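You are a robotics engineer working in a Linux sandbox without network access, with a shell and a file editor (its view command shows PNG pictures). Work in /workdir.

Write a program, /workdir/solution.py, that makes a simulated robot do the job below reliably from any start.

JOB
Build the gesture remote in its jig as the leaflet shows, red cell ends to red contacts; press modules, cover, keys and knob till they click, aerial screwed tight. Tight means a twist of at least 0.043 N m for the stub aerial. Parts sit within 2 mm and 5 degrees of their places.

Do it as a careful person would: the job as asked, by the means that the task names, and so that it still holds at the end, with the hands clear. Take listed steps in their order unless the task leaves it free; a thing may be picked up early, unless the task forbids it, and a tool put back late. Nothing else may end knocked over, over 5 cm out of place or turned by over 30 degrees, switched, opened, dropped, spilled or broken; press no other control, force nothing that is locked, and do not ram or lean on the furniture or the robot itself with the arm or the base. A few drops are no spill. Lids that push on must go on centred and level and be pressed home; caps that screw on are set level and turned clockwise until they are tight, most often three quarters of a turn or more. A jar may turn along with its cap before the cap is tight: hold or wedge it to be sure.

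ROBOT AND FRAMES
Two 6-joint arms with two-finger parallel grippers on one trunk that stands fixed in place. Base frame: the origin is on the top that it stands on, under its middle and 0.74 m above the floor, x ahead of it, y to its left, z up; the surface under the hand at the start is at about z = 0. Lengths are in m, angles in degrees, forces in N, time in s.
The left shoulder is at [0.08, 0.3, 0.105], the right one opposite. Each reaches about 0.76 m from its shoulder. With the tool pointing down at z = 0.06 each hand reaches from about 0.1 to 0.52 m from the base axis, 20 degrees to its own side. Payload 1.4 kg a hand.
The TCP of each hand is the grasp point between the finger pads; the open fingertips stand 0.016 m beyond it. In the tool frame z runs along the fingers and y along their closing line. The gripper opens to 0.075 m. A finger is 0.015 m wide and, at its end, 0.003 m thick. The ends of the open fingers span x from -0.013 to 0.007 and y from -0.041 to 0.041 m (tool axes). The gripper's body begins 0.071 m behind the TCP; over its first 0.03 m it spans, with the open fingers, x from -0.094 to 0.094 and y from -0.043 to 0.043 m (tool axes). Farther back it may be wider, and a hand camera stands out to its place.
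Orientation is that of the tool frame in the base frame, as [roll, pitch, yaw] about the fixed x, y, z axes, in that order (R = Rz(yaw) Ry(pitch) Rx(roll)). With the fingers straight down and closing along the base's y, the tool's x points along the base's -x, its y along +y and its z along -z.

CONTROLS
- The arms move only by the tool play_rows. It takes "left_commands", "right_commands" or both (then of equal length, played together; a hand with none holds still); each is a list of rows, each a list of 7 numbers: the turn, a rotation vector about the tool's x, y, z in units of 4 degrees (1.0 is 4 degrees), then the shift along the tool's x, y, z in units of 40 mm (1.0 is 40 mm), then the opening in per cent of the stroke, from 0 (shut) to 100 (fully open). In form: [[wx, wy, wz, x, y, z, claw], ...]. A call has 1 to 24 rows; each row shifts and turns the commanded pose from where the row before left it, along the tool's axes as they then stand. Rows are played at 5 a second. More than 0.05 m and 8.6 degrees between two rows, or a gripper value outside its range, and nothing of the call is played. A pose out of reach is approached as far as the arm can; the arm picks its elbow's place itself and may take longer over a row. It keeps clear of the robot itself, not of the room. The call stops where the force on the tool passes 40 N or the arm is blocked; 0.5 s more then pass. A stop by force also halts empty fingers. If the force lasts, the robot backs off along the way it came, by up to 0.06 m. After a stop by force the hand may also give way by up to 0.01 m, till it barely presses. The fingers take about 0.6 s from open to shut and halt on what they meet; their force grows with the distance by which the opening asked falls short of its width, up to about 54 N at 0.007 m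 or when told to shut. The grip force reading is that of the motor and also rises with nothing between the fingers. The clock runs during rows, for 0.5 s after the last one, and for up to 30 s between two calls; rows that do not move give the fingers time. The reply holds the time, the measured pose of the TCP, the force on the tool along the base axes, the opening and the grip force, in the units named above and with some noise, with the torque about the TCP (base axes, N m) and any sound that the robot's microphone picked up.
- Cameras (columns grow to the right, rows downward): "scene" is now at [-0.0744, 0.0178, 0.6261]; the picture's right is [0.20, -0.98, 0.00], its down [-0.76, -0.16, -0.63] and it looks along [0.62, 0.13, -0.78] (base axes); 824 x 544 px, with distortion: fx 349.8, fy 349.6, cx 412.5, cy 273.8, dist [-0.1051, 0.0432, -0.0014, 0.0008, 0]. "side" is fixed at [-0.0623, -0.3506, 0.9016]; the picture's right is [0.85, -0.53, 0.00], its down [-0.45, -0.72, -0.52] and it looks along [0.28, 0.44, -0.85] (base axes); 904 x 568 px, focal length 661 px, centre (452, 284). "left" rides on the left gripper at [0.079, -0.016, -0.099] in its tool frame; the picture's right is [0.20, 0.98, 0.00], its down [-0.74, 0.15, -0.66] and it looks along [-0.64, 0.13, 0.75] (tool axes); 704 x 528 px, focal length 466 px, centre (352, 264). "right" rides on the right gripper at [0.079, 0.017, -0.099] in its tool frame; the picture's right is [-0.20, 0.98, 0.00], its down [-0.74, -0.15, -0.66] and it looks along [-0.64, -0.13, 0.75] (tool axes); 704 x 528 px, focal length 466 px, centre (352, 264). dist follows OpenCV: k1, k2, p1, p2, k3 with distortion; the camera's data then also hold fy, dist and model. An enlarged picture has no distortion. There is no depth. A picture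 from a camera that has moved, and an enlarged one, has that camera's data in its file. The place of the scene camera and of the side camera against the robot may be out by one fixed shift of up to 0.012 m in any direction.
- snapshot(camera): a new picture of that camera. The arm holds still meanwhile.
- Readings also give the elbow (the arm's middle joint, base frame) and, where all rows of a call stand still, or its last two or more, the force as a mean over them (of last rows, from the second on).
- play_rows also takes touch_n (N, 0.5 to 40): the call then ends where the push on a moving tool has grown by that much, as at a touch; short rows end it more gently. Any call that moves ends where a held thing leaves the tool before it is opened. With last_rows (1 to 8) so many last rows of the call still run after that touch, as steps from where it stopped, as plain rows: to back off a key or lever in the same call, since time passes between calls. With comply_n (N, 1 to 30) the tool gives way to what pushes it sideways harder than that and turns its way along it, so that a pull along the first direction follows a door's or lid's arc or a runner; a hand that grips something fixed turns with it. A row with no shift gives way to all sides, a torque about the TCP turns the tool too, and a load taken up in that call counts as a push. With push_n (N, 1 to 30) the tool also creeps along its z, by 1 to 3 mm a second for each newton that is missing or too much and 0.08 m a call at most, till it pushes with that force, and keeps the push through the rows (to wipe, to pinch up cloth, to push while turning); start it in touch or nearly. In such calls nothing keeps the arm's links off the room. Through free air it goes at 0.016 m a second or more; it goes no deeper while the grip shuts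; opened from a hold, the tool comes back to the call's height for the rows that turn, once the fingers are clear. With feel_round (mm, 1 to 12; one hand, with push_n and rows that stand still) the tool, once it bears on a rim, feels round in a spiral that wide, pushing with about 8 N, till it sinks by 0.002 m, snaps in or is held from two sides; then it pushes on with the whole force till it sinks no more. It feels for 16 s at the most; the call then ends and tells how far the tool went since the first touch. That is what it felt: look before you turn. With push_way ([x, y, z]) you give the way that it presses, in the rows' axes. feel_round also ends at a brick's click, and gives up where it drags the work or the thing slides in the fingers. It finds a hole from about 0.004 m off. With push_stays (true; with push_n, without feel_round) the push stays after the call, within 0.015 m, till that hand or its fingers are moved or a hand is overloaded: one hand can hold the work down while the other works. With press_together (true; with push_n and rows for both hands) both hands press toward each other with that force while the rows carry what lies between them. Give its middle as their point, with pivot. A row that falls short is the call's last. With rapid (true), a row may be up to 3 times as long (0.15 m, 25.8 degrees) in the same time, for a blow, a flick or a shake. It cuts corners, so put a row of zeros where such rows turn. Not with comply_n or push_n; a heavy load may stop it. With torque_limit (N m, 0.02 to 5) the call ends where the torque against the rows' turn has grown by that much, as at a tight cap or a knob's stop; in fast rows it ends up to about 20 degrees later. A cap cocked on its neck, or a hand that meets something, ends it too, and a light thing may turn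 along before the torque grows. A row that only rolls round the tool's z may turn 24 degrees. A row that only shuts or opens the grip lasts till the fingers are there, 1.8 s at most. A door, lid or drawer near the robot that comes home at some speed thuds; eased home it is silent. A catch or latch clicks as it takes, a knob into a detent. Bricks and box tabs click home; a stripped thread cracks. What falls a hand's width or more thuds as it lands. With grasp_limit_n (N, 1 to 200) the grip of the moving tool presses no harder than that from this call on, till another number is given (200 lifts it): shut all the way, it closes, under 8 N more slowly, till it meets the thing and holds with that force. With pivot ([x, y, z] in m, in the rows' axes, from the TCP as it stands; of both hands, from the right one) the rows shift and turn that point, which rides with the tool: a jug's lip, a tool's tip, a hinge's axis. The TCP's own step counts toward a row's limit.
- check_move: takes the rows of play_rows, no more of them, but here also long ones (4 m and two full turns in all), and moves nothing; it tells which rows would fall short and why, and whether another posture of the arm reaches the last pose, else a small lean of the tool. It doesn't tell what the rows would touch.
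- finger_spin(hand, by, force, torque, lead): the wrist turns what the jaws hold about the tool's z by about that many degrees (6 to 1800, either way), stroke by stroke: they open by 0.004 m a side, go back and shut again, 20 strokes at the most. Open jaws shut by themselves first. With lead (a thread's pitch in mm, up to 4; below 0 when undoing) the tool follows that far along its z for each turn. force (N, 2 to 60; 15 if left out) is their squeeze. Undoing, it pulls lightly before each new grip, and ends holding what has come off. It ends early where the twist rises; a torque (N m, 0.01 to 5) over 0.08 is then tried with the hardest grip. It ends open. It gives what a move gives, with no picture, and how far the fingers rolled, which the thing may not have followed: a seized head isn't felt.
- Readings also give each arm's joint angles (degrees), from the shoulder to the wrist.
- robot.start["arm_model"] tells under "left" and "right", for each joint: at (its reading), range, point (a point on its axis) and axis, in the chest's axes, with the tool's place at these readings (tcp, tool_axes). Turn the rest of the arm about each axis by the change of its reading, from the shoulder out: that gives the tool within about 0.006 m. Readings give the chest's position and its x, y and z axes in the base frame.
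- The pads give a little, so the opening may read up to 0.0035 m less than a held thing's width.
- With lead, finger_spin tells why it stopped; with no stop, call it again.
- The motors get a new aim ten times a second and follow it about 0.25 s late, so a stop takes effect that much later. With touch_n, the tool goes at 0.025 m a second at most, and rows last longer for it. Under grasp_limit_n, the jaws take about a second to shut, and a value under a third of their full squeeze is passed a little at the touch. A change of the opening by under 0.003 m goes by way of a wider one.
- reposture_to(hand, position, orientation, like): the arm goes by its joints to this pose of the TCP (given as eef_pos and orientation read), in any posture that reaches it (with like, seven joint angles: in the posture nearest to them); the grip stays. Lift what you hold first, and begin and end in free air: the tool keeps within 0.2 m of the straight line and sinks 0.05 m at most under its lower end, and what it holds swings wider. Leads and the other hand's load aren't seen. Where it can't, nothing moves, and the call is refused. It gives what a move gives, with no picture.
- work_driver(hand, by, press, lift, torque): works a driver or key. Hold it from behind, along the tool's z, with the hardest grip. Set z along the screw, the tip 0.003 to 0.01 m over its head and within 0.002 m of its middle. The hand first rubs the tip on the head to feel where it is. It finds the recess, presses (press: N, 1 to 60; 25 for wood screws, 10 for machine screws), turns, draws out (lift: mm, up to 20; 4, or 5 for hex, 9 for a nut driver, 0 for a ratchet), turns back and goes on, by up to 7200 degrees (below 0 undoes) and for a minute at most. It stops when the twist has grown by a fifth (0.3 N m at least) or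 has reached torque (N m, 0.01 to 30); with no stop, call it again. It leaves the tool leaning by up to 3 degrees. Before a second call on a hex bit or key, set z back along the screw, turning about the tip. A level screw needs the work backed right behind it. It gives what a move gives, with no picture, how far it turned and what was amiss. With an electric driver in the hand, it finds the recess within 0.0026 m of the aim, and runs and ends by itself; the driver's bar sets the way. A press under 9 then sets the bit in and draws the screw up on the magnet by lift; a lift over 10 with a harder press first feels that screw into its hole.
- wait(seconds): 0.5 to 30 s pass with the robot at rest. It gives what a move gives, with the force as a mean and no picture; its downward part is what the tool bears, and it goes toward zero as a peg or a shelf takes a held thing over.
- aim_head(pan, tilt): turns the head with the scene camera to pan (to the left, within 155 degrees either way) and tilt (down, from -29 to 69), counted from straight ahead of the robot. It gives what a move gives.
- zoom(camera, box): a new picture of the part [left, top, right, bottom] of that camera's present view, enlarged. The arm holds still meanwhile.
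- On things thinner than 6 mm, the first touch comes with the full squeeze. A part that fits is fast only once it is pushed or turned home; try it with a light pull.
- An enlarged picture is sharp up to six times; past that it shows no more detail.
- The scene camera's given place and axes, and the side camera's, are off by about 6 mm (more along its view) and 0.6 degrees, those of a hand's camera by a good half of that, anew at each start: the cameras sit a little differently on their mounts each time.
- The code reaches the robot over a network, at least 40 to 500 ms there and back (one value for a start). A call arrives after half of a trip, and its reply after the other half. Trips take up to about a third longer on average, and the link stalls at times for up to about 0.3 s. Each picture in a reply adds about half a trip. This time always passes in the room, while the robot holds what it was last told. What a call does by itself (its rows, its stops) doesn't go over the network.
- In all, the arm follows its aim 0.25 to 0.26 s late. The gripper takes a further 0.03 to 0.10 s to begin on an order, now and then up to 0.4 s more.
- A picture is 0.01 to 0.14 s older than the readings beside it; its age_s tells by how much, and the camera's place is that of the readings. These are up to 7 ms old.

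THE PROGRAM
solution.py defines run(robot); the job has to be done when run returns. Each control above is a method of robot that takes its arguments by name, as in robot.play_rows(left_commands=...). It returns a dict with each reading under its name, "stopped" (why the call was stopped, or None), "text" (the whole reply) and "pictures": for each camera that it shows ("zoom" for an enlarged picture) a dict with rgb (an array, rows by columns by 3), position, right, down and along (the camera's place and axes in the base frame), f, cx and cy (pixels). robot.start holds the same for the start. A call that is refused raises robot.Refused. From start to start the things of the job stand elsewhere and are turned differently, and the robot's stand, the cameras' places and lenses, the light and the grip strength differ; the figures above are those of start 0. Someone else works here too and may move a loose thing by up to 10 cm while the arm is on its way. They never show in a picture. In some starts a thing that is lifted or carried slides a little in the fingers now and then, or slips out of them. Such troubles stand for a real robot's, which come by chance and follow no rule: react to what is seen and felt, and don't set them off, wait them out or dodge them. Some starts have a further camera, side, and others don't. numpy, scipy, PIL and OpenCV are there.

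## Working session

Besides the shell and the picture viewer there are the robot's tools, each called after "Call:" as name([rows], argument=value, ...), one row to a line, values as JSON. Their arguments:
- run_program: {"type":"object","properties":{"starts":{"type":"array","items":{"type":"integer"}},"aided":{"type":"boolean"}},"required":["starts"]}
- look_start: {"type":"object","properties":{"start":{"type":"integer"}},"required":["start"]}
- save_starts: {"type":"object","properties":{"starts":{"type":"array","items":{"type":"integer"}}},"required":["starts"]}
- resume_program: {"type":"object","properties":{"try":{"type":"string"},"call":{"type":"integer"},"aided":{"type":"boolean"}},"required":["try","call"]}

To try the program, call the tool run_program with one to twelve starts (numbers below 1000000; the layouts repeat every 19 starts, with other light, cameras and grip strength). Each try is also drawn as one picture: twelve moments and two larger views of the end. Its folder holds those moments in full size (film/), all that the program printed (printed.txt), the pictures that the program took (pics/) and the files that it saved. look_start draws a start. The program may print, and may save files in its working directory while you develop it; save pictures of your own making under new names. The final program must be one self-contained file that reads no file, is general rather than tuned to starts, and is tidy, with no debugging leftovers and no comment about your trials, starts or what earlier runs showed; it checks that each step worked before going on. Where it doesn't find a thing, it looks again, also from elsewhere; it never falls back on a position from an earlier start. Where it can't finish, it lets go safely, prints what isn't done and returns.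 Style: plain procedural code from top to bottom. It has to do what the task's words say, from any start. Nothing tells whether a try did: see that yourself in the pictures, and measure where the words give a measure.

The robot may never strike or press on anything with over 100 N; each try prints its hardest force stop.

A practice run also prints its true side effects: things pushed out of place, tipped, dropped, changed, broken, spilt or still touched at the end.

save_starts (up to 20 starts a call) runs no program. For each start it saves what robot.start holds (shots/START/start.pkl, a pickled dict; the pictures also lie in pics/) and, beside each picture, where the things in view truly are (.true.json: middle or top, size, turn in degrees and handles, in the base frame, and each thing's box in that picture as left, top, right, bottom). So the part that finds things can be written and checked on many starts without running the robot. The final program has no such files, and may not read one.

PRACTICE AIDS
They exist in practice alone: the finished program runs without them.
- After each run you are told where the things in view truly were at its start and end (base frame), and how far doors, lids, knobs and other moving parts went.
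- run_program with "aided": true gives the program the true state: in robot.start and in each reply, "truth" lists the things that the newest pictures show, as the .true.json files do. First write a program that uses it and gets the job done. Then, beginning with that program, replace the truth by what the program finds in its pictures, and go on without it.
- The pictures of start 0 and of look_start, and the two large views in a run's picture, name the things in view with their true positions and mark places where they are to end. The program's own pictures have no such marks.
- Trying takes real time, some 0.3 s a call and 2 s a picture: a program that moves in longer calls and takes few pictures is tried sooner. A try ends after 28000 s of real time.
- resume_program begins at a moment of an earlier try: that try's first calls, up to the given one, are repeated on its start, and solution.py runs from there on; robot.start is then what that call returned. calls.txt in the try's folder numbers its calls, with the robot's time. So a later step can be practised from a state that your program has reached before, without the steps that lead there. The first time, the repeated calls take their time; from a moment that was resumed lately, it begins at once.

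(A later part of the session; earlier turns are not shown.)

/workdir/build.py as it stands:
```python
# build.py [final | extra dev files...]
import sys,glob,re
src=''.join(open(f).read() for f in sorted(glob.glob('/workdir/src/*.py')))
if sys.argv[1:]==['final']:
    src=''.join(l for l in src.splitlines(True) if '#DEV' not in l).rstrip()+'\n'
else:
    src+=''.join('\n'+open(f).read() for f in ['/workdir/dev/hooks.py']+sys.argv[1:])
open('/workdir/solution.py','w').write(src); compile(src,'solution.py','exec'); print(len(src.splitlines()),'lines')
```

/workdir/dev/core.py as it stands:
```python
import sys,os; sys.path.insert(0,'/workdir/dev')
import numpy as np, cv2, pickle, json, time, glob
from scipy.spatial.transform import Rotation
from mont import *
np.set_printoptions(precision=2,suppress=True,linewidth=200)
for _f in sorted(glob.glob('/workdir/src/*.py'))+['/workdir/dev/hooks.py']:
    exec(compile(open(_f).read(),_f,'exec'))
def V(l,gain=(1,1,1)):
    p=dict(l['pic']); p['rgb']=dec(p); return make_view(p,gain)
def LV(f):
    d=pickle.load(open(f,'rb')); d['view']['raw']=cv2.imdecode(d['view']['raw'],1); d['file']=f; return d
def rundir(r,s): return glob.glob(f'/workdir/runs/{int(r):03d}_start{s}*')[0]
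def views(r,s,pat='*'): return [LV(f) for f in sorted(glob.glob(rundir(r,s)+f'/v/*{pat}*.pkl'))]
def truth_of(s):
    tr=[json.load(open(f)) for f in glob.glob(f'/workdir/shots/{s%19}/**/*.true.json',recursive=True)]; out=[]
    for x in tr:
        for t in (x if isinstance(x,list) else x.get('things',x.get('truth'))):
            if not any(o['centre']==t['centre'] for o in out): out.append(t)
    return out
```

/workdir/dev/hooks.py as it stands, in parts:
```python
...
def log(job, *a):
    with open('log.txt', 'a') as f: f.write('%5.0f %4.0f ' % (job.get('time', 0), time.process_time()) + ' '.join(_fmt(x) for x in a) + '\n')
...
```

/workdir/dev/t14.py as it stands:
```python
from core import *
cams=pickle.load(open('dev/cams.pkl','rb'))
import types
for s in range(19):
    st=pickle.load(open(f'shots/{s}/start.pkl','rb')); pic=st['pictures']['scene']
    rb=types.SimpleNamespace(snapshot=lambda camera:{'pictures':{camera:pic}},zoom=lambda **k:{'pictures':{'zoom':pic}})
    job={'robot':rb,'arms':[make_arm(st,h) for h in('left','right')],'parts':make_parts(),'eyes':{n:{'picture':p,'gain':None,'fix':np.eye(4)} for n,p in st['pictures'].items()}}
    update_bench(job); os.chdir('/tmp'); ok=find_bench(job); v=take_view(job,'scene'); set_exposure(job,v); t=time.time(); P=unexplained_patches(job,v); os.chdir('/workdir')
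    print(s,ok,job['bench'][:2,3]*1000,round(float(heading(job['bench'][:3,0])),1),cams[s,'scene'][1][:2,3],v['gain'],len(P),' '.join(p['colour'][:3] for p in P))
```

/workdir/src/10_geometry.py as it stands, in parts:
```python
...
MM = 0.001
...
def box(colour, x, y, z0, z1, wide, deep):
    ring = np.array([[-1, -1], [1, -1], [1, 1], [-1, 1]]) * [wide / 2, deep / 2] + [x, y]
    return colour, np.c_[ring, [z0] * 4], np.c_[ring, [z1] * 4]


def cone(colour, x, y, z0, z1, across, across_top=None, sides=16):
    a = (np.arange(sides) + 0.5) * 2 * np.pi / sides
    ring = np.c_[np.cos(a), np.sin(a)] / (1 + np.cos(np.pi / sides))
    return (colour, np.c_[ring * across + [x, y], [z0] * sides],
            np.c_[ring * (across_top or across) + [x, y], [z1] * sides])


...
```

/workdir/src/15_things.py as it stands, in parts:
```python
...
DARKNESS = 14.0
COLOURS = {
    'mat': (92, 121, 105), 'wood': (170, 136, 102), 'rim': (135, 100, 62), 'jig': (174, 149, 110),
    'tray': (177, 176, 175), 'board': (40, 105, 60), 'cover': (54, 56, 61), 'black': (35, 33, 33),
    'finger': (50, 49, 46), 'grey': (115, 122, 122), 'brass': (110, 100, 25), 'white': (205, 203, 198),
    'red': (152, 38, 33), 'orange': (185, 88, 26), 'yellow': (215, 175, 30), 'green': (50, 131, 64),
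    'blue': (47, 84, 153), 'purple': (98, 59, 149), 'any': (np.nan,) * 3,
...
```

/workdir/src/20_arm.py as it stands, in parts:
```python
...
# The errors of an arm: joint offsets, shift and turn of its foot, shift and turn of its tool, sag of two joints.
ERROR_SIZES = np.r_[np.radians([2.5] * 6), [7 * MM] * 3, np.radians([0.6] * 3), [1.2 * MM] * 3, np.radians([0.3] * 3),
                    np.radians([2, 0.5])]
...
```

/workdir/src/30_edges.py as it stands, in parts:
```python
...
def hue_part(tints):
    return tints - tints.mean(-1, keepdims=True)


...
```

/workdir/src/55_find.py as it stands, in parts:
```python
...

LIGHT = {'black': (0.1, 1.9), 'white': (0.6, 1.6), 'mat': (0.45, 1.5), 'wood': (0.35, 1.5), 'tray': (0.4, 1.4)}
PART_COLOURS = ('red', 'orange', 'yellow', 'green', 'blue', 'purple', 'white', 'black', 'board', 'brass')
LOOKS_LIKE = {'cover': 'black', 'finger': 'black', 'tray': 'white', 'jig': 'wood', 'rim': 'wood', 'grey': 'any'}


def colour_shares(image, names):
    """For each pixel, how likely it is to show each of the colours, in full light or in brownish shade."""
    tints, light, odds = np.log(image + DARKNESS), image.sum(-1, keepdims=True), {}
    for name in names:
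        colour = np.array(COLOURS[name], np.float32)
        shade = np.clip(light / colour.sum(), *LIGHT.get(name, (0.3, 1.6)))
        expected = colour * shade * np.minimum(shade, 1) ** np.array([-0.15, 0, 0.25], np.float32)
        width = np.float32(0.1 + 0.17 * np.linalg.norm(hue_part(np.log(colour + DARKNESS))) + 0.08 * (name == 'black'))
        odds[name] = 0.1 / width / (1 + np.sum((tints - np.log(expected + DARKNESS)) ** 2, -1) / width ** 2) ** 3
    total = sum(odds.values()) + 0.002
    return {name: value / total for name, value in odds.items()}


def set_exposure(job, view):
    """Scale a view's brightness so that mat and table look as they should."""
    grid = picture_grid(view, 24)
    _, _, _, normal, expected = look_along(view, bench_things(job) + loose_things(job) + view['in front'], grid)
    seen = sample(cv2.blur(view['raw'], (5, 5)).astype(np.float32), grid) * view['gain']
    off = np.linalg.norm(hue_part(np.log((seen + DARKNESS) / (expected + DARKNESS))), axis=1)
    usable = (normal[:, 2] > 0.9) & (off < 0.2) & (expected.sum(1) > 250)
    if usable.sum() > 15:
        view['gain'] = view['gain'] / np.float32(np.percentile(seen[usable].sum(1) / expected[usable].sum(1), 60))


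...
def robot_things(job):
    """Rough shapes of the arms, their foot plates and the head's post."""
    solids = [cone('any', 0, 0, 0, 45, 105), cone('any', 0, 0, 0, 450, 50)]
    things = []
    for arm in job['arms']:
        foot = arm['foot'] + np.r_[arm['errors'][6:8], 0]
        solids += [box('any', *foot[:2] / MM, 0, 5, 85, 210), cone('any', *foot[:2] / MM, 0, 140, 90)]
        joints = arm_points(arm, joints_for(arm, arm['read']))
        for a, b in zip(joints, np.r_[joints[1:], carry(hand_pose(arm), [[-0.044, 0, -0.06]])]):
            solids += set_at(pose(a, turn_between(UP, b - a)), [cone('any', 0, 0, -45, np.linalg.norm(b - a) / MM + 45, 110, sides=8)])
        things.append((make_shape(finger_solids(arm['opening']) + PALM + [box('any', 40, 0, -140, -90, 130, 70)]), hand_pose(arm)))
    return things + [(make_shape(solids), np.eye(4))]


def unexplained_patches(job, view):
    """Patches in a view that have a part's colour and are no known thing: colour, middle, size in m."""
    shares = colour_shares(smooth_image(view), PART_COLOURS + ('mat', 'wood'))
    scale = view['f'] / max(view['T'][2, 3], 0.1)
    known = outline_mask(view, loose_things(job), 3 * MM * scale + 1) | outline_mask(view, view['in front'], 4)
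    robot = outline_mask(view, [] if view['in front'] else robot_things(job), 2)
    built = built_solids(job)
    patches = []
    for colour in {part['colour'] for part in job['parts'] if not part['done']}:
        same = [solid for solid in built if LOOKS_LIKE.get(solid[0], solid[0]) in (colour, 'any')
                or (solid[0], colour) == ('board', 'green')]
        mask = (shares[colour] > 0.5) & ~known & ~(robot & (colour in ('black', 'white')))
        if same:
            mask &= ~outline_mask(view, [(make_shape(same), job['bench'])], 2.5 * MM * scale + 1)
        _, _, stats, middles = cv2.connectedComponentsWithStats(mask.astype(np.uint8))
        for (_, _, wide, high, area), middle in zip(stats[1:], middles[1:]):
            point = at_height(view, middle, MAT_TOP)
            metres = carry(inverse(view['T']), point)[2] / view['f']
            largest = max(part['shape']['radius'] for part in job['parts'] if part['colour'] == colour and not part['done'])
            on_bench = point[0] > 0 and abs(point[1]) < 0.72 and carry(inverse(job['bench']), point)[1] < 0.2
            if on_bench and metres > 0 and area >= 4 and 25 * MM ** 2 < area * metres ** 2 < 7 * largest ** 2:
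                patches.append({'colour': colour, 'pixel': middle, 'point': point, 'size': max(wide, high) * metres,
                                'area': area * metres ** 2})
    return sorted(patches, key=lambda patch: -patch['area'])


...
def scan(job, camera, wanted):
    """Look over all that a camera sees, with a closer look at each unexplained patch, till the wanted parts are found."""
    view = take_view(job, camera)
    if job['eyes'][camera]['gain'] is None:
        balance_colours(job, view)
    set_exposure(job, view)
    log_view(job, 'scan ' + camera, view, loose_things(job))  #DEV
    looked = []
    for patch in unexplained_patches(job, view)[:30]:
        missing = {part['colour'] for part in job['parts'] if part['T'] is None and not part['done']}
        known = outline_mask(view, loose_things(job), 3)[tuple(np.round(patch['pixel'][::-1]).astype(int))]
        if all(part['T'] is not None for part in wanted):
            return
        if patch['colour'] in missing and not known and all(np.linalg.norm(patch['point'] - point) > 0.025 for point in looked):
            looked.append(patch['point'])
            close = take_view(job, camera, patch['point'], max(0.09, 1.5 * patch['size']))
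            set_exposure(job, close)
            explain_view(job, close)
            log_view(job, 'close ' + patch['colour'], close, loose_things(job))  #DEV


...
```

View /tmp/a.png

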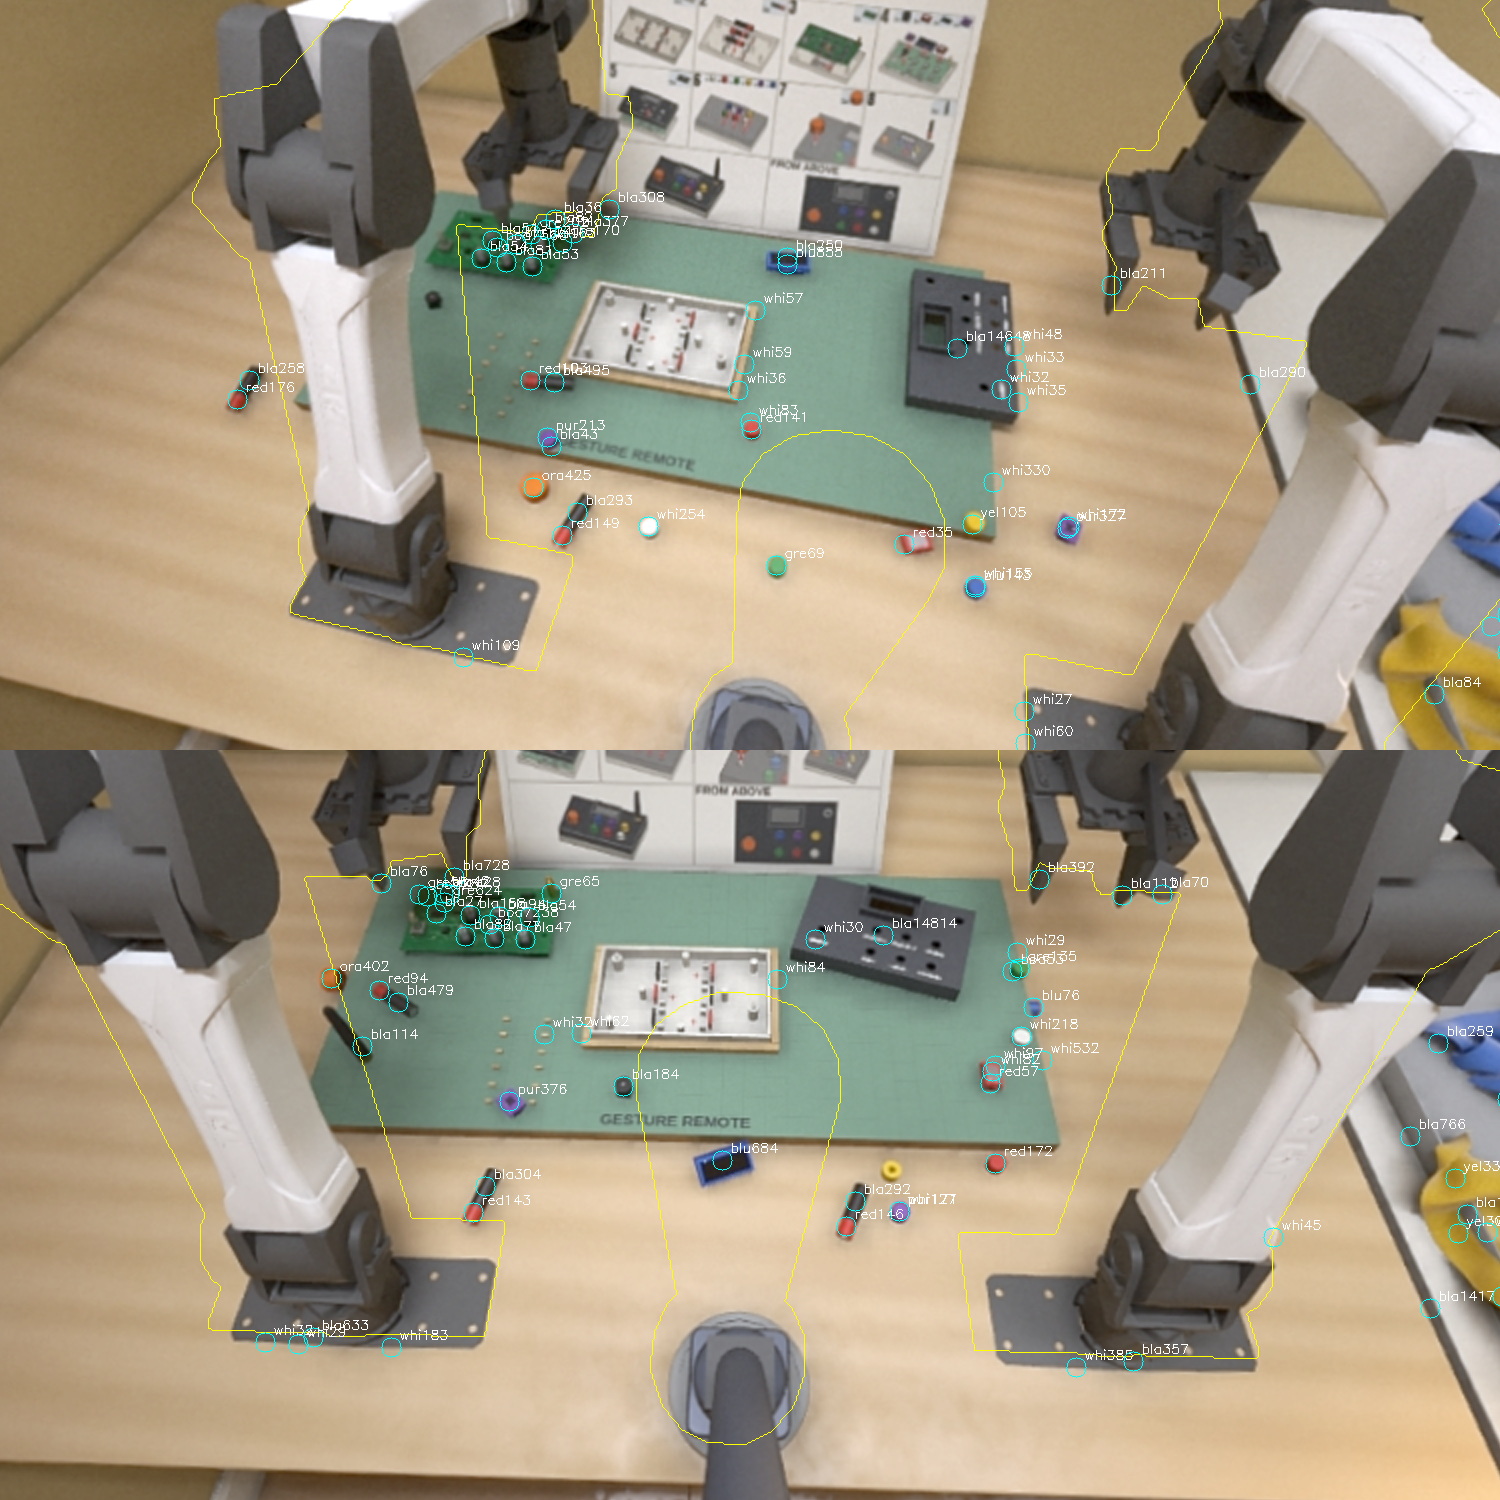

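```bash
cd /workdir && python - <<'E'
import re
f='src/55_find.py'; s=open(f).read()
old=s[s.index("def colour_shares"):s.index("def set_exposure")]
new='''def colour_shares(image, names):
    """For each pixel, how likely it is to show each of the colours: in full light, in brownish shade or with a sheen."""
    tints, odds = np.log(image + DARKNESS), {}
    light, tinge = image.mean(-1, keepdims=True), hue_part(image)
    for name in names:
        colour = np.array(COLOURS[name], np.float32)
        hue, sheen = hue_part(colour), 0
        if name in VIVID:
            sheen = np.clip(light - colour.mean() * (tinge @ hue)[..., None] / (hue @ hue), 0, 0.4 * light)
        shade = np.clip((light - sheen) / colour.mean(), *LIGHT.get(name, (0.3, 1.6)))
        expected = np.minimum(colour * shade * np.minimum(shade, 1) ** np.array([-0.15, 0, 0.25], np.float32) + sheen, 255)
        width = np.float32(0.1 + 0.12 * np.linalg.norm(hue_part(np.log(colour + DARKNESS))) + 0.08 * (name == 'black'))
        odds[name] = 0.1 / width / (1 + np.sum((tints - np.log(expected + DARKNESS)) ** 2, -1) / width ** 2) ** 3
    total = sum(odds.values()) + 0.002
    return {name: value / total for name, value in odds.items()}


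'''
s=s.replace(old,new)
s=s.replace("'white': (0.6, 1.6)","'white': (0.75, 1.6)")
s=s.replace("LOOKS_LIKE =","VIVID = ('red', 'yellow', 'green', 'blue', 'purple')\nLOOKS_LIKE =",1)
s=s.replace("solids = [cone('any', 0, 0, 0, 45, 105), cone('any', 0, 0, 0, 450, 50)]","solids = [cone('any', 0, 0, 0, 45, 115), box('any', -40, 0, 0, 200, 100, 50)]")
s=s.replace("box('any', *foot[:2] / MM, 0, 5, 85, 210)","box('any', *foot[:2] / MM - [6, 0], 0, 5, 92, 210)")
s=s.replace("[cone('any', 0, 0, -45, np.linalg.norm(b - a) / MM + 45, 110, sides=8)]","[cone('any', 0, 0, -40, np.linalg.norm(b - a) / MM + 40, 90, sides=8)]")
s=s.replace("        _, _, stats, middles = cv2.connectedComponentsWithStats(mask.astype(np.uint8))","        core = np.ones((max(2, int((6 if colour == 'white' else 3) * MM * scale + 0.5)),) * 2, np.uint8)\n        _, _, stats, middles = cv2.connectedComponentsWithStats(cv2.morphologyEx(mask.astype(np.uint8), cv2.MORPH_OPEN, core))")
open(f,'w').write(s)
E
python dev/t14.py | cut -c1-250; python build.py dev/x1.py
```

```text
0 True [337.6  172.28] -90.0 [0.35 0.16] [1.21 1.24 1.42] 51 bla boa blu bla bla pur ora gre yel bla bla red bla bla bla pur whi red blu red red bla red gre bla bla gre bla gre yel bla bla whi gre bla whi bla gre gre bla bla gre bla red gre gre bla b
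1 True [375.66  39.17] -90.7 [0.35 0.06] [1.2  1.22 1.33] 40 bla boa bla blu bla pur ora bla bla red gre yel whi pur red blu whi bla whi gre bla bla red gre red gre bla boa bla bla gre whi gre bla bla bla bla bla bla blu
2 True [355.66   7.57] -90.4 [0.35 0.01] [1.06 1.4  1.75] 82 bla boa bla blu bla bla yel ora pur bla blu gre bla gre gre bla yel bla yel red bla whi red pur red red boa gre gre bla bla yel bla yel red yel yel bla bla yel yel gre bla gre bla boa boa b
3 True [307.3   66.72] -90.1 [0.3  0.06] [0.99 1.   1.12] 38 bla boa blu bla bla bla bla bla bla pur blu bla whi yel red red red red pur gre red bla bla bla bla bla bla bla bla bla bla bla bla blu gre gre bla bla
4 True [345.34 -44.72] -89.5 [ 0.35 -0.04] [0.87 0.92 1.05] 48 bla boa bla bla bla yel blu blu bla bla yel red pur red red bla bla bla bla red gre whi bla gre gre gre whi gre red gre gre bla bla bla ora bla bla bla gre bla gre bla bla gre gre gre gre
5 True [346.72  51.5 ] -90.4 [0.35 0.01] [1.25 1.31 1.44] 50 bla boa bla bla blu bla pur bla bla ora bla bla yel bla red red pur gre red gre red bla red bla blu bla bla whi bla bla bla bla bla yel bla bla bla gre bla bla gre bla yel bla bla bla gre g
6 True [362.13  57.49] -90.0 [0.35 0.06] [1.39 1.49 1.7 ] 67 bla boa blu bla bla bla ora pur gre yel bla bla bla bla gre yel red pur red red whi bla red blu red bla bla bla gre bla bla yel yel bla yel blu gre yel bla bla yel bla gre bla yel yel bla b
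7 True [330.22  52.25] -90.2 [0.35 0.06] [1.   1.07 1.13] 60 bla boa bla bla bla blu bla boa gre bla bla bla bla bla pur ora bla yel bla red red pur red gre bla red whi gre bla bla red bla blu bla gre bla bla bla bla bla bla bla boa gre bla bla boa b
8 True [340.75   9.34] -90.6 [0.35 0.01] [1.06 1.11 1.23] 40 bla boa bla bla blu bla bla ora pur bla blu bla bla bla bla red whi bla red pur gre yel red gre gre red red gre bla bla bla bla gre bla bla gre gre blu bla bla
9 True [ 337.79 -137.54] -90.3 [ 0.35 -0.14] [1.17 1.28 1.44] 41 bla boa blu bla ora gre pur bla bla pur bla red red bla red gre gre red bla red gre gre bla gre gre gre whi yel gre bla gre gre bla gre bla gre bla gre bla gre bla
10 True [356.81 -38.27] -90.2 [ 0.35 -0.04] [0.98 1.07 1.24] 37 bla boa bla bla bla blu pur ora bla blu bla bla gre yel pur red red gre red red whi red yel bla gre gre bla bla bla gre bla bla gre bla gre gre bla
11 True [ 370.47 -251.05] -89.9 [ 0.35 -0.24] [1.25 1.27 1.39] 48 boa bla bla blu whi bla bla bla pur blu red bla red red red red bla pur gre bla gre bla bla ora bla bla bla bla yel bla gre blu gre bla blu whi bla gre bla yel gre bla whi yel yel yel 
12 True [352.77 -48.72] -90.4 [ 0.35 -0.04] [1.22 1.3  1.46] 59 bla boa bla bla blu bla ora whi pur bla blu bla bla gre yel red red pur bla red bla gre red gre bla red gre whi gre bla gre yel bla bla bla blu bla bla bla bla bla whi gre bla bla bla gr
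13 True [341.7  -37.37] -89.7 [ 0.35 -0.04] [1.12 1.21 1.38] 42 bla boa bla bla blu bla bla bla ora bla pur bla red yel bla pur red bla red blu red bla bla bla bla whi bla bla bla gre bla bla gre whi gre gre bla blu gre bla gre blu
14 True [345.25 -43.92] -89.9 [ 0.35 -0.04] [1.39 1.4  1.52] 43 bla boa bla bla blu bla pur bla blu ora bla bla bla yel gre bla red pur red bla red red bla yel gre red gre gre bla whi gre bla gre bla bla bla bla blu gre bla bla bla bla
15 True [337.25  -0.82] -90.6 [0.35 0.01] [1.01 1.07 1.21] 54 bla boa blu bla bla bla bla bla gre whi bla bla ora pur bla blu bla whi red red yel red gre pur bla red gre red whi gre boa whi gre whi whi gre gre gre gre bla bla gre bla gre gre bla gre 
16 True [354.77 -30.8 ] -89.5 [ 0.35 -0.04] [1.2  1.29 1.44] 41 bla boa bla bla bla blu ora bla blu pur bla bla yel pur red red whi bla red red gre bla bla whi bla bla gre bla gre gre bla gre bla bla bla boa bla bla gre blu blu
17 True [363.29 -42.91] -90.3 [ 0.35 -0.04] [1.1  1.17 1.29] 48 bla boa bla blu bla yel bla bla blu pur bla bla bla yel red bla pur gre bla whi gre red red bla red gre bla bla gre bla bla gre bla bla bla gre bla bla gre ora bla bla blu bla bla bla gr
18 True [364.23  68.19] -90.0 [0.35 0.06] [1.31 1.35 1.5 ] 56 bla boa blu bla bla blu bla bla ora bla pur blu yel bla bla red pur bla red boa red red whi gre bla whi gre red bla bla bla bla bla blu bla bla gre bla bla boa blu gre bla bla gre bla bla 
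1748 lines
```

```bash
cd /workdir && sed -i 's/\[7 \* MM\] \* 3, np.radians(\[0.6\] \* 3)/[12 * MM, 12 * MM, 4 * MM], np.radians([0.6] * 3)/' src/20_arm.py && sed -i 's/for patch in unexplained_patches(job, view)\[:30\]:/for patch in unexplained_patches(job, view):/' src/55_find.py && python build.py dev/x1.py
```

```text
1748 lines
```

Call:
run_program(starts=[0,7], aided=true)

```text
start 0: the program ran to its end; ended at 339 s after 147 calls; force stops 0; side effects: none; picture: runs/005_start0/film.png
truly, at the start (base frame, m): red-tipped cell middle [0.148, 0.19, 0.007], turned 166.0 degrees; red-tipped cell middle [0.273, 0.256, 0.025], turned 97.0 degrees; red-tipped cell middle [0.213, 0.564, 0.007], turned -173.0 degrees; main board middle [0.44, 0.375, 0.043], turned -90.0 degrees; tilt module middle [0.229, -0.246, 0.006], turned -22.0 degrees; screen module middle [0.483, 0.044, 0.025], turned 98.0 degrees; radio module middle [0.19, -0.113, 0.007], turned 111.0 degrees; buzzer middle [0.348, 0.417, 0.025], turned 110.0 degrees; remote cover middle [0.403, -0.147, 0.036], turned 0.0 degrees; blue key cap middle [0.161, -0.164, 0.006], turned -3.0 degrees; purple key cap middle [0.213, 0.234, 0.024], turned -155.0 degrees; yellow key cap middle [0.211, -0.159, 0.024], turned 48.0 degrees; green key cap middle [0.145, 0.004, 0.006], turned -137.0 degrees; red key cap middle [0.262, 0.047, 0.024], turned -23.0 degrees; white key cap middle [0.156, 0.121, 0.006], turned 164.0 degrees; speed knob middle [0.171, 0.235, 0.008], turned 62.0 degrees
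truly, at the end (base frame, m): red-tipped cell middle [0.148, 0.19, 0.007], turned 166.0 degrees; red-tipped cell middle [0.273, 0.256, 0.025], turned 97.0 degrees; red-tipped cell middle [0.213, 0.564, 0.007], turned -173.0 degrees; main board middle [0.44, 0.375, 0.043], turned -90.0 degrees; tilt module middle [0.229, -0.246, 0.006], turned -22.0 degrees; screen module middle [0.483, 0.044, 0.025], turned 98.0 degrees; radio module middle [0.19, -0.113, 0.007], turned 111.0 degrees; buzzer middle [0.348, 0.417, 0.025], turned 110.0 degrees; remote cover middle [0.403, -0.147, 0.036], turned 0.0 degrees; blue key cap middle [0.161, -0.164, 0.006], turned -3.0 degrees; purple key cap middle [0.213, 0.234, 0.024], turned -155.0 degrees; yellow key cap middle [0.211, -0.159, 0.024], turned 48.0 degrees; green key cap middle [0.145, 0.004, 0.006], turned -137.0 degrees; red key cap middle [0.262, 0.047, 0.024], turned -23.0 degrees; white key cap middle [0.156, 0.121, 0.006], turned 164.0 degrees; speed knob middle [0.171, 0.235, 0.008], turned 62.0 degrees

start 7: the program ran to its end; ended at 282 s after 121 calls; force stops 0; side effects: none; picture: runs/005_start7/film.png
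truly, at the start (base frame, m): red-tipped cell middle [0.146, 0.222, 0.007], turned 165.0 degrees; red-tipped cell middle [0.142, -0.095, 0.007], turned 157.0 degrees; red-tipped cell middle [0.337, 0.341, 0.025], turned 59.0 degrees; main board middle [0.44, 0.275, 0.043], turned -90.0 degrees; tilt module middle [0.227, 0.207, 0.024], turned 45.0 degrees; screen module middle [0.182, 0.016, 0.009], turned -69.0 degrees; radio module middle [0.268, -0.226, 0.025], turned -2.0 degrees; buzzer middle [0.246, 0.108, 0.025], turned 175.0 degrees; remote cover middle [0.426, -0.14, 0.036], turned -107.0 degrees; blue key cap middle [0.357, -0.286, 0.008], turned -180.0 degrees; purple key cap middle [0.143, -0.135, 0.006], turned -87.0 degrees; yellow key cap middle [0.18, -0.13, 0.006], turned 157.0 degrees; green key cap middle [0.393, -0.275, 0.024], turned 171.0 degrees; red key cap middle [0.19, -0.224, 0.006], turned -96.0 degrees; white key cap middle [0.31, -0.261, 0.024], turned 35.0 degrees; speed knob middle [0.369, 0.418, 0.012], turned 3.0 degrees
truly, at the end (base frame, m): red-tipped cell middle [0.146, 0.222, 0.007], turned 165.0 degrees; red-tipped cell middle [0.142, -0.095, 0.007], turned 157.0 degrees; red-tipped cell middle [0.337, 0.341, 0.025], turned 59.0 degrees; main board middle [0.44, 0.275, 0.043], turned -90.0 degrees; tilt module middle [0.227, 0.207, 0.024], turned 45.0 degrees; screen module middle [0.182, 0.016, 0.009], turned -69.0 degrees; radio module middle [0.272, -0.167, 0.025], turned -52.0 degrees; buzzer middle [0.246, 0.108, 0.025], turned 175.0 degrees; remote cover middle [0.426, -0.14, 0.036], turned -107.0 degrees; blue key cap middle [0.357, -0.286, 0.008], turned -180.0 degrees; purple key cap middle [0.143, -0.135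, 0.006], turned -87.0 degrees; yellow key cap middle [0.18, -0.13, 0.006], turned 157.0 degrees; green key cap middle [0.393, -0.275, 0.024], turned 171.0 degrees; red key cap middle [0.19, -0.224, 0.006], turned -96.0 degrees; white key cap middle [0.31, -0.261, 0.024], turned 35.0 degrees; speed knob middle [0.369, 0.418, 0.012], turned 3.0 degrees
```

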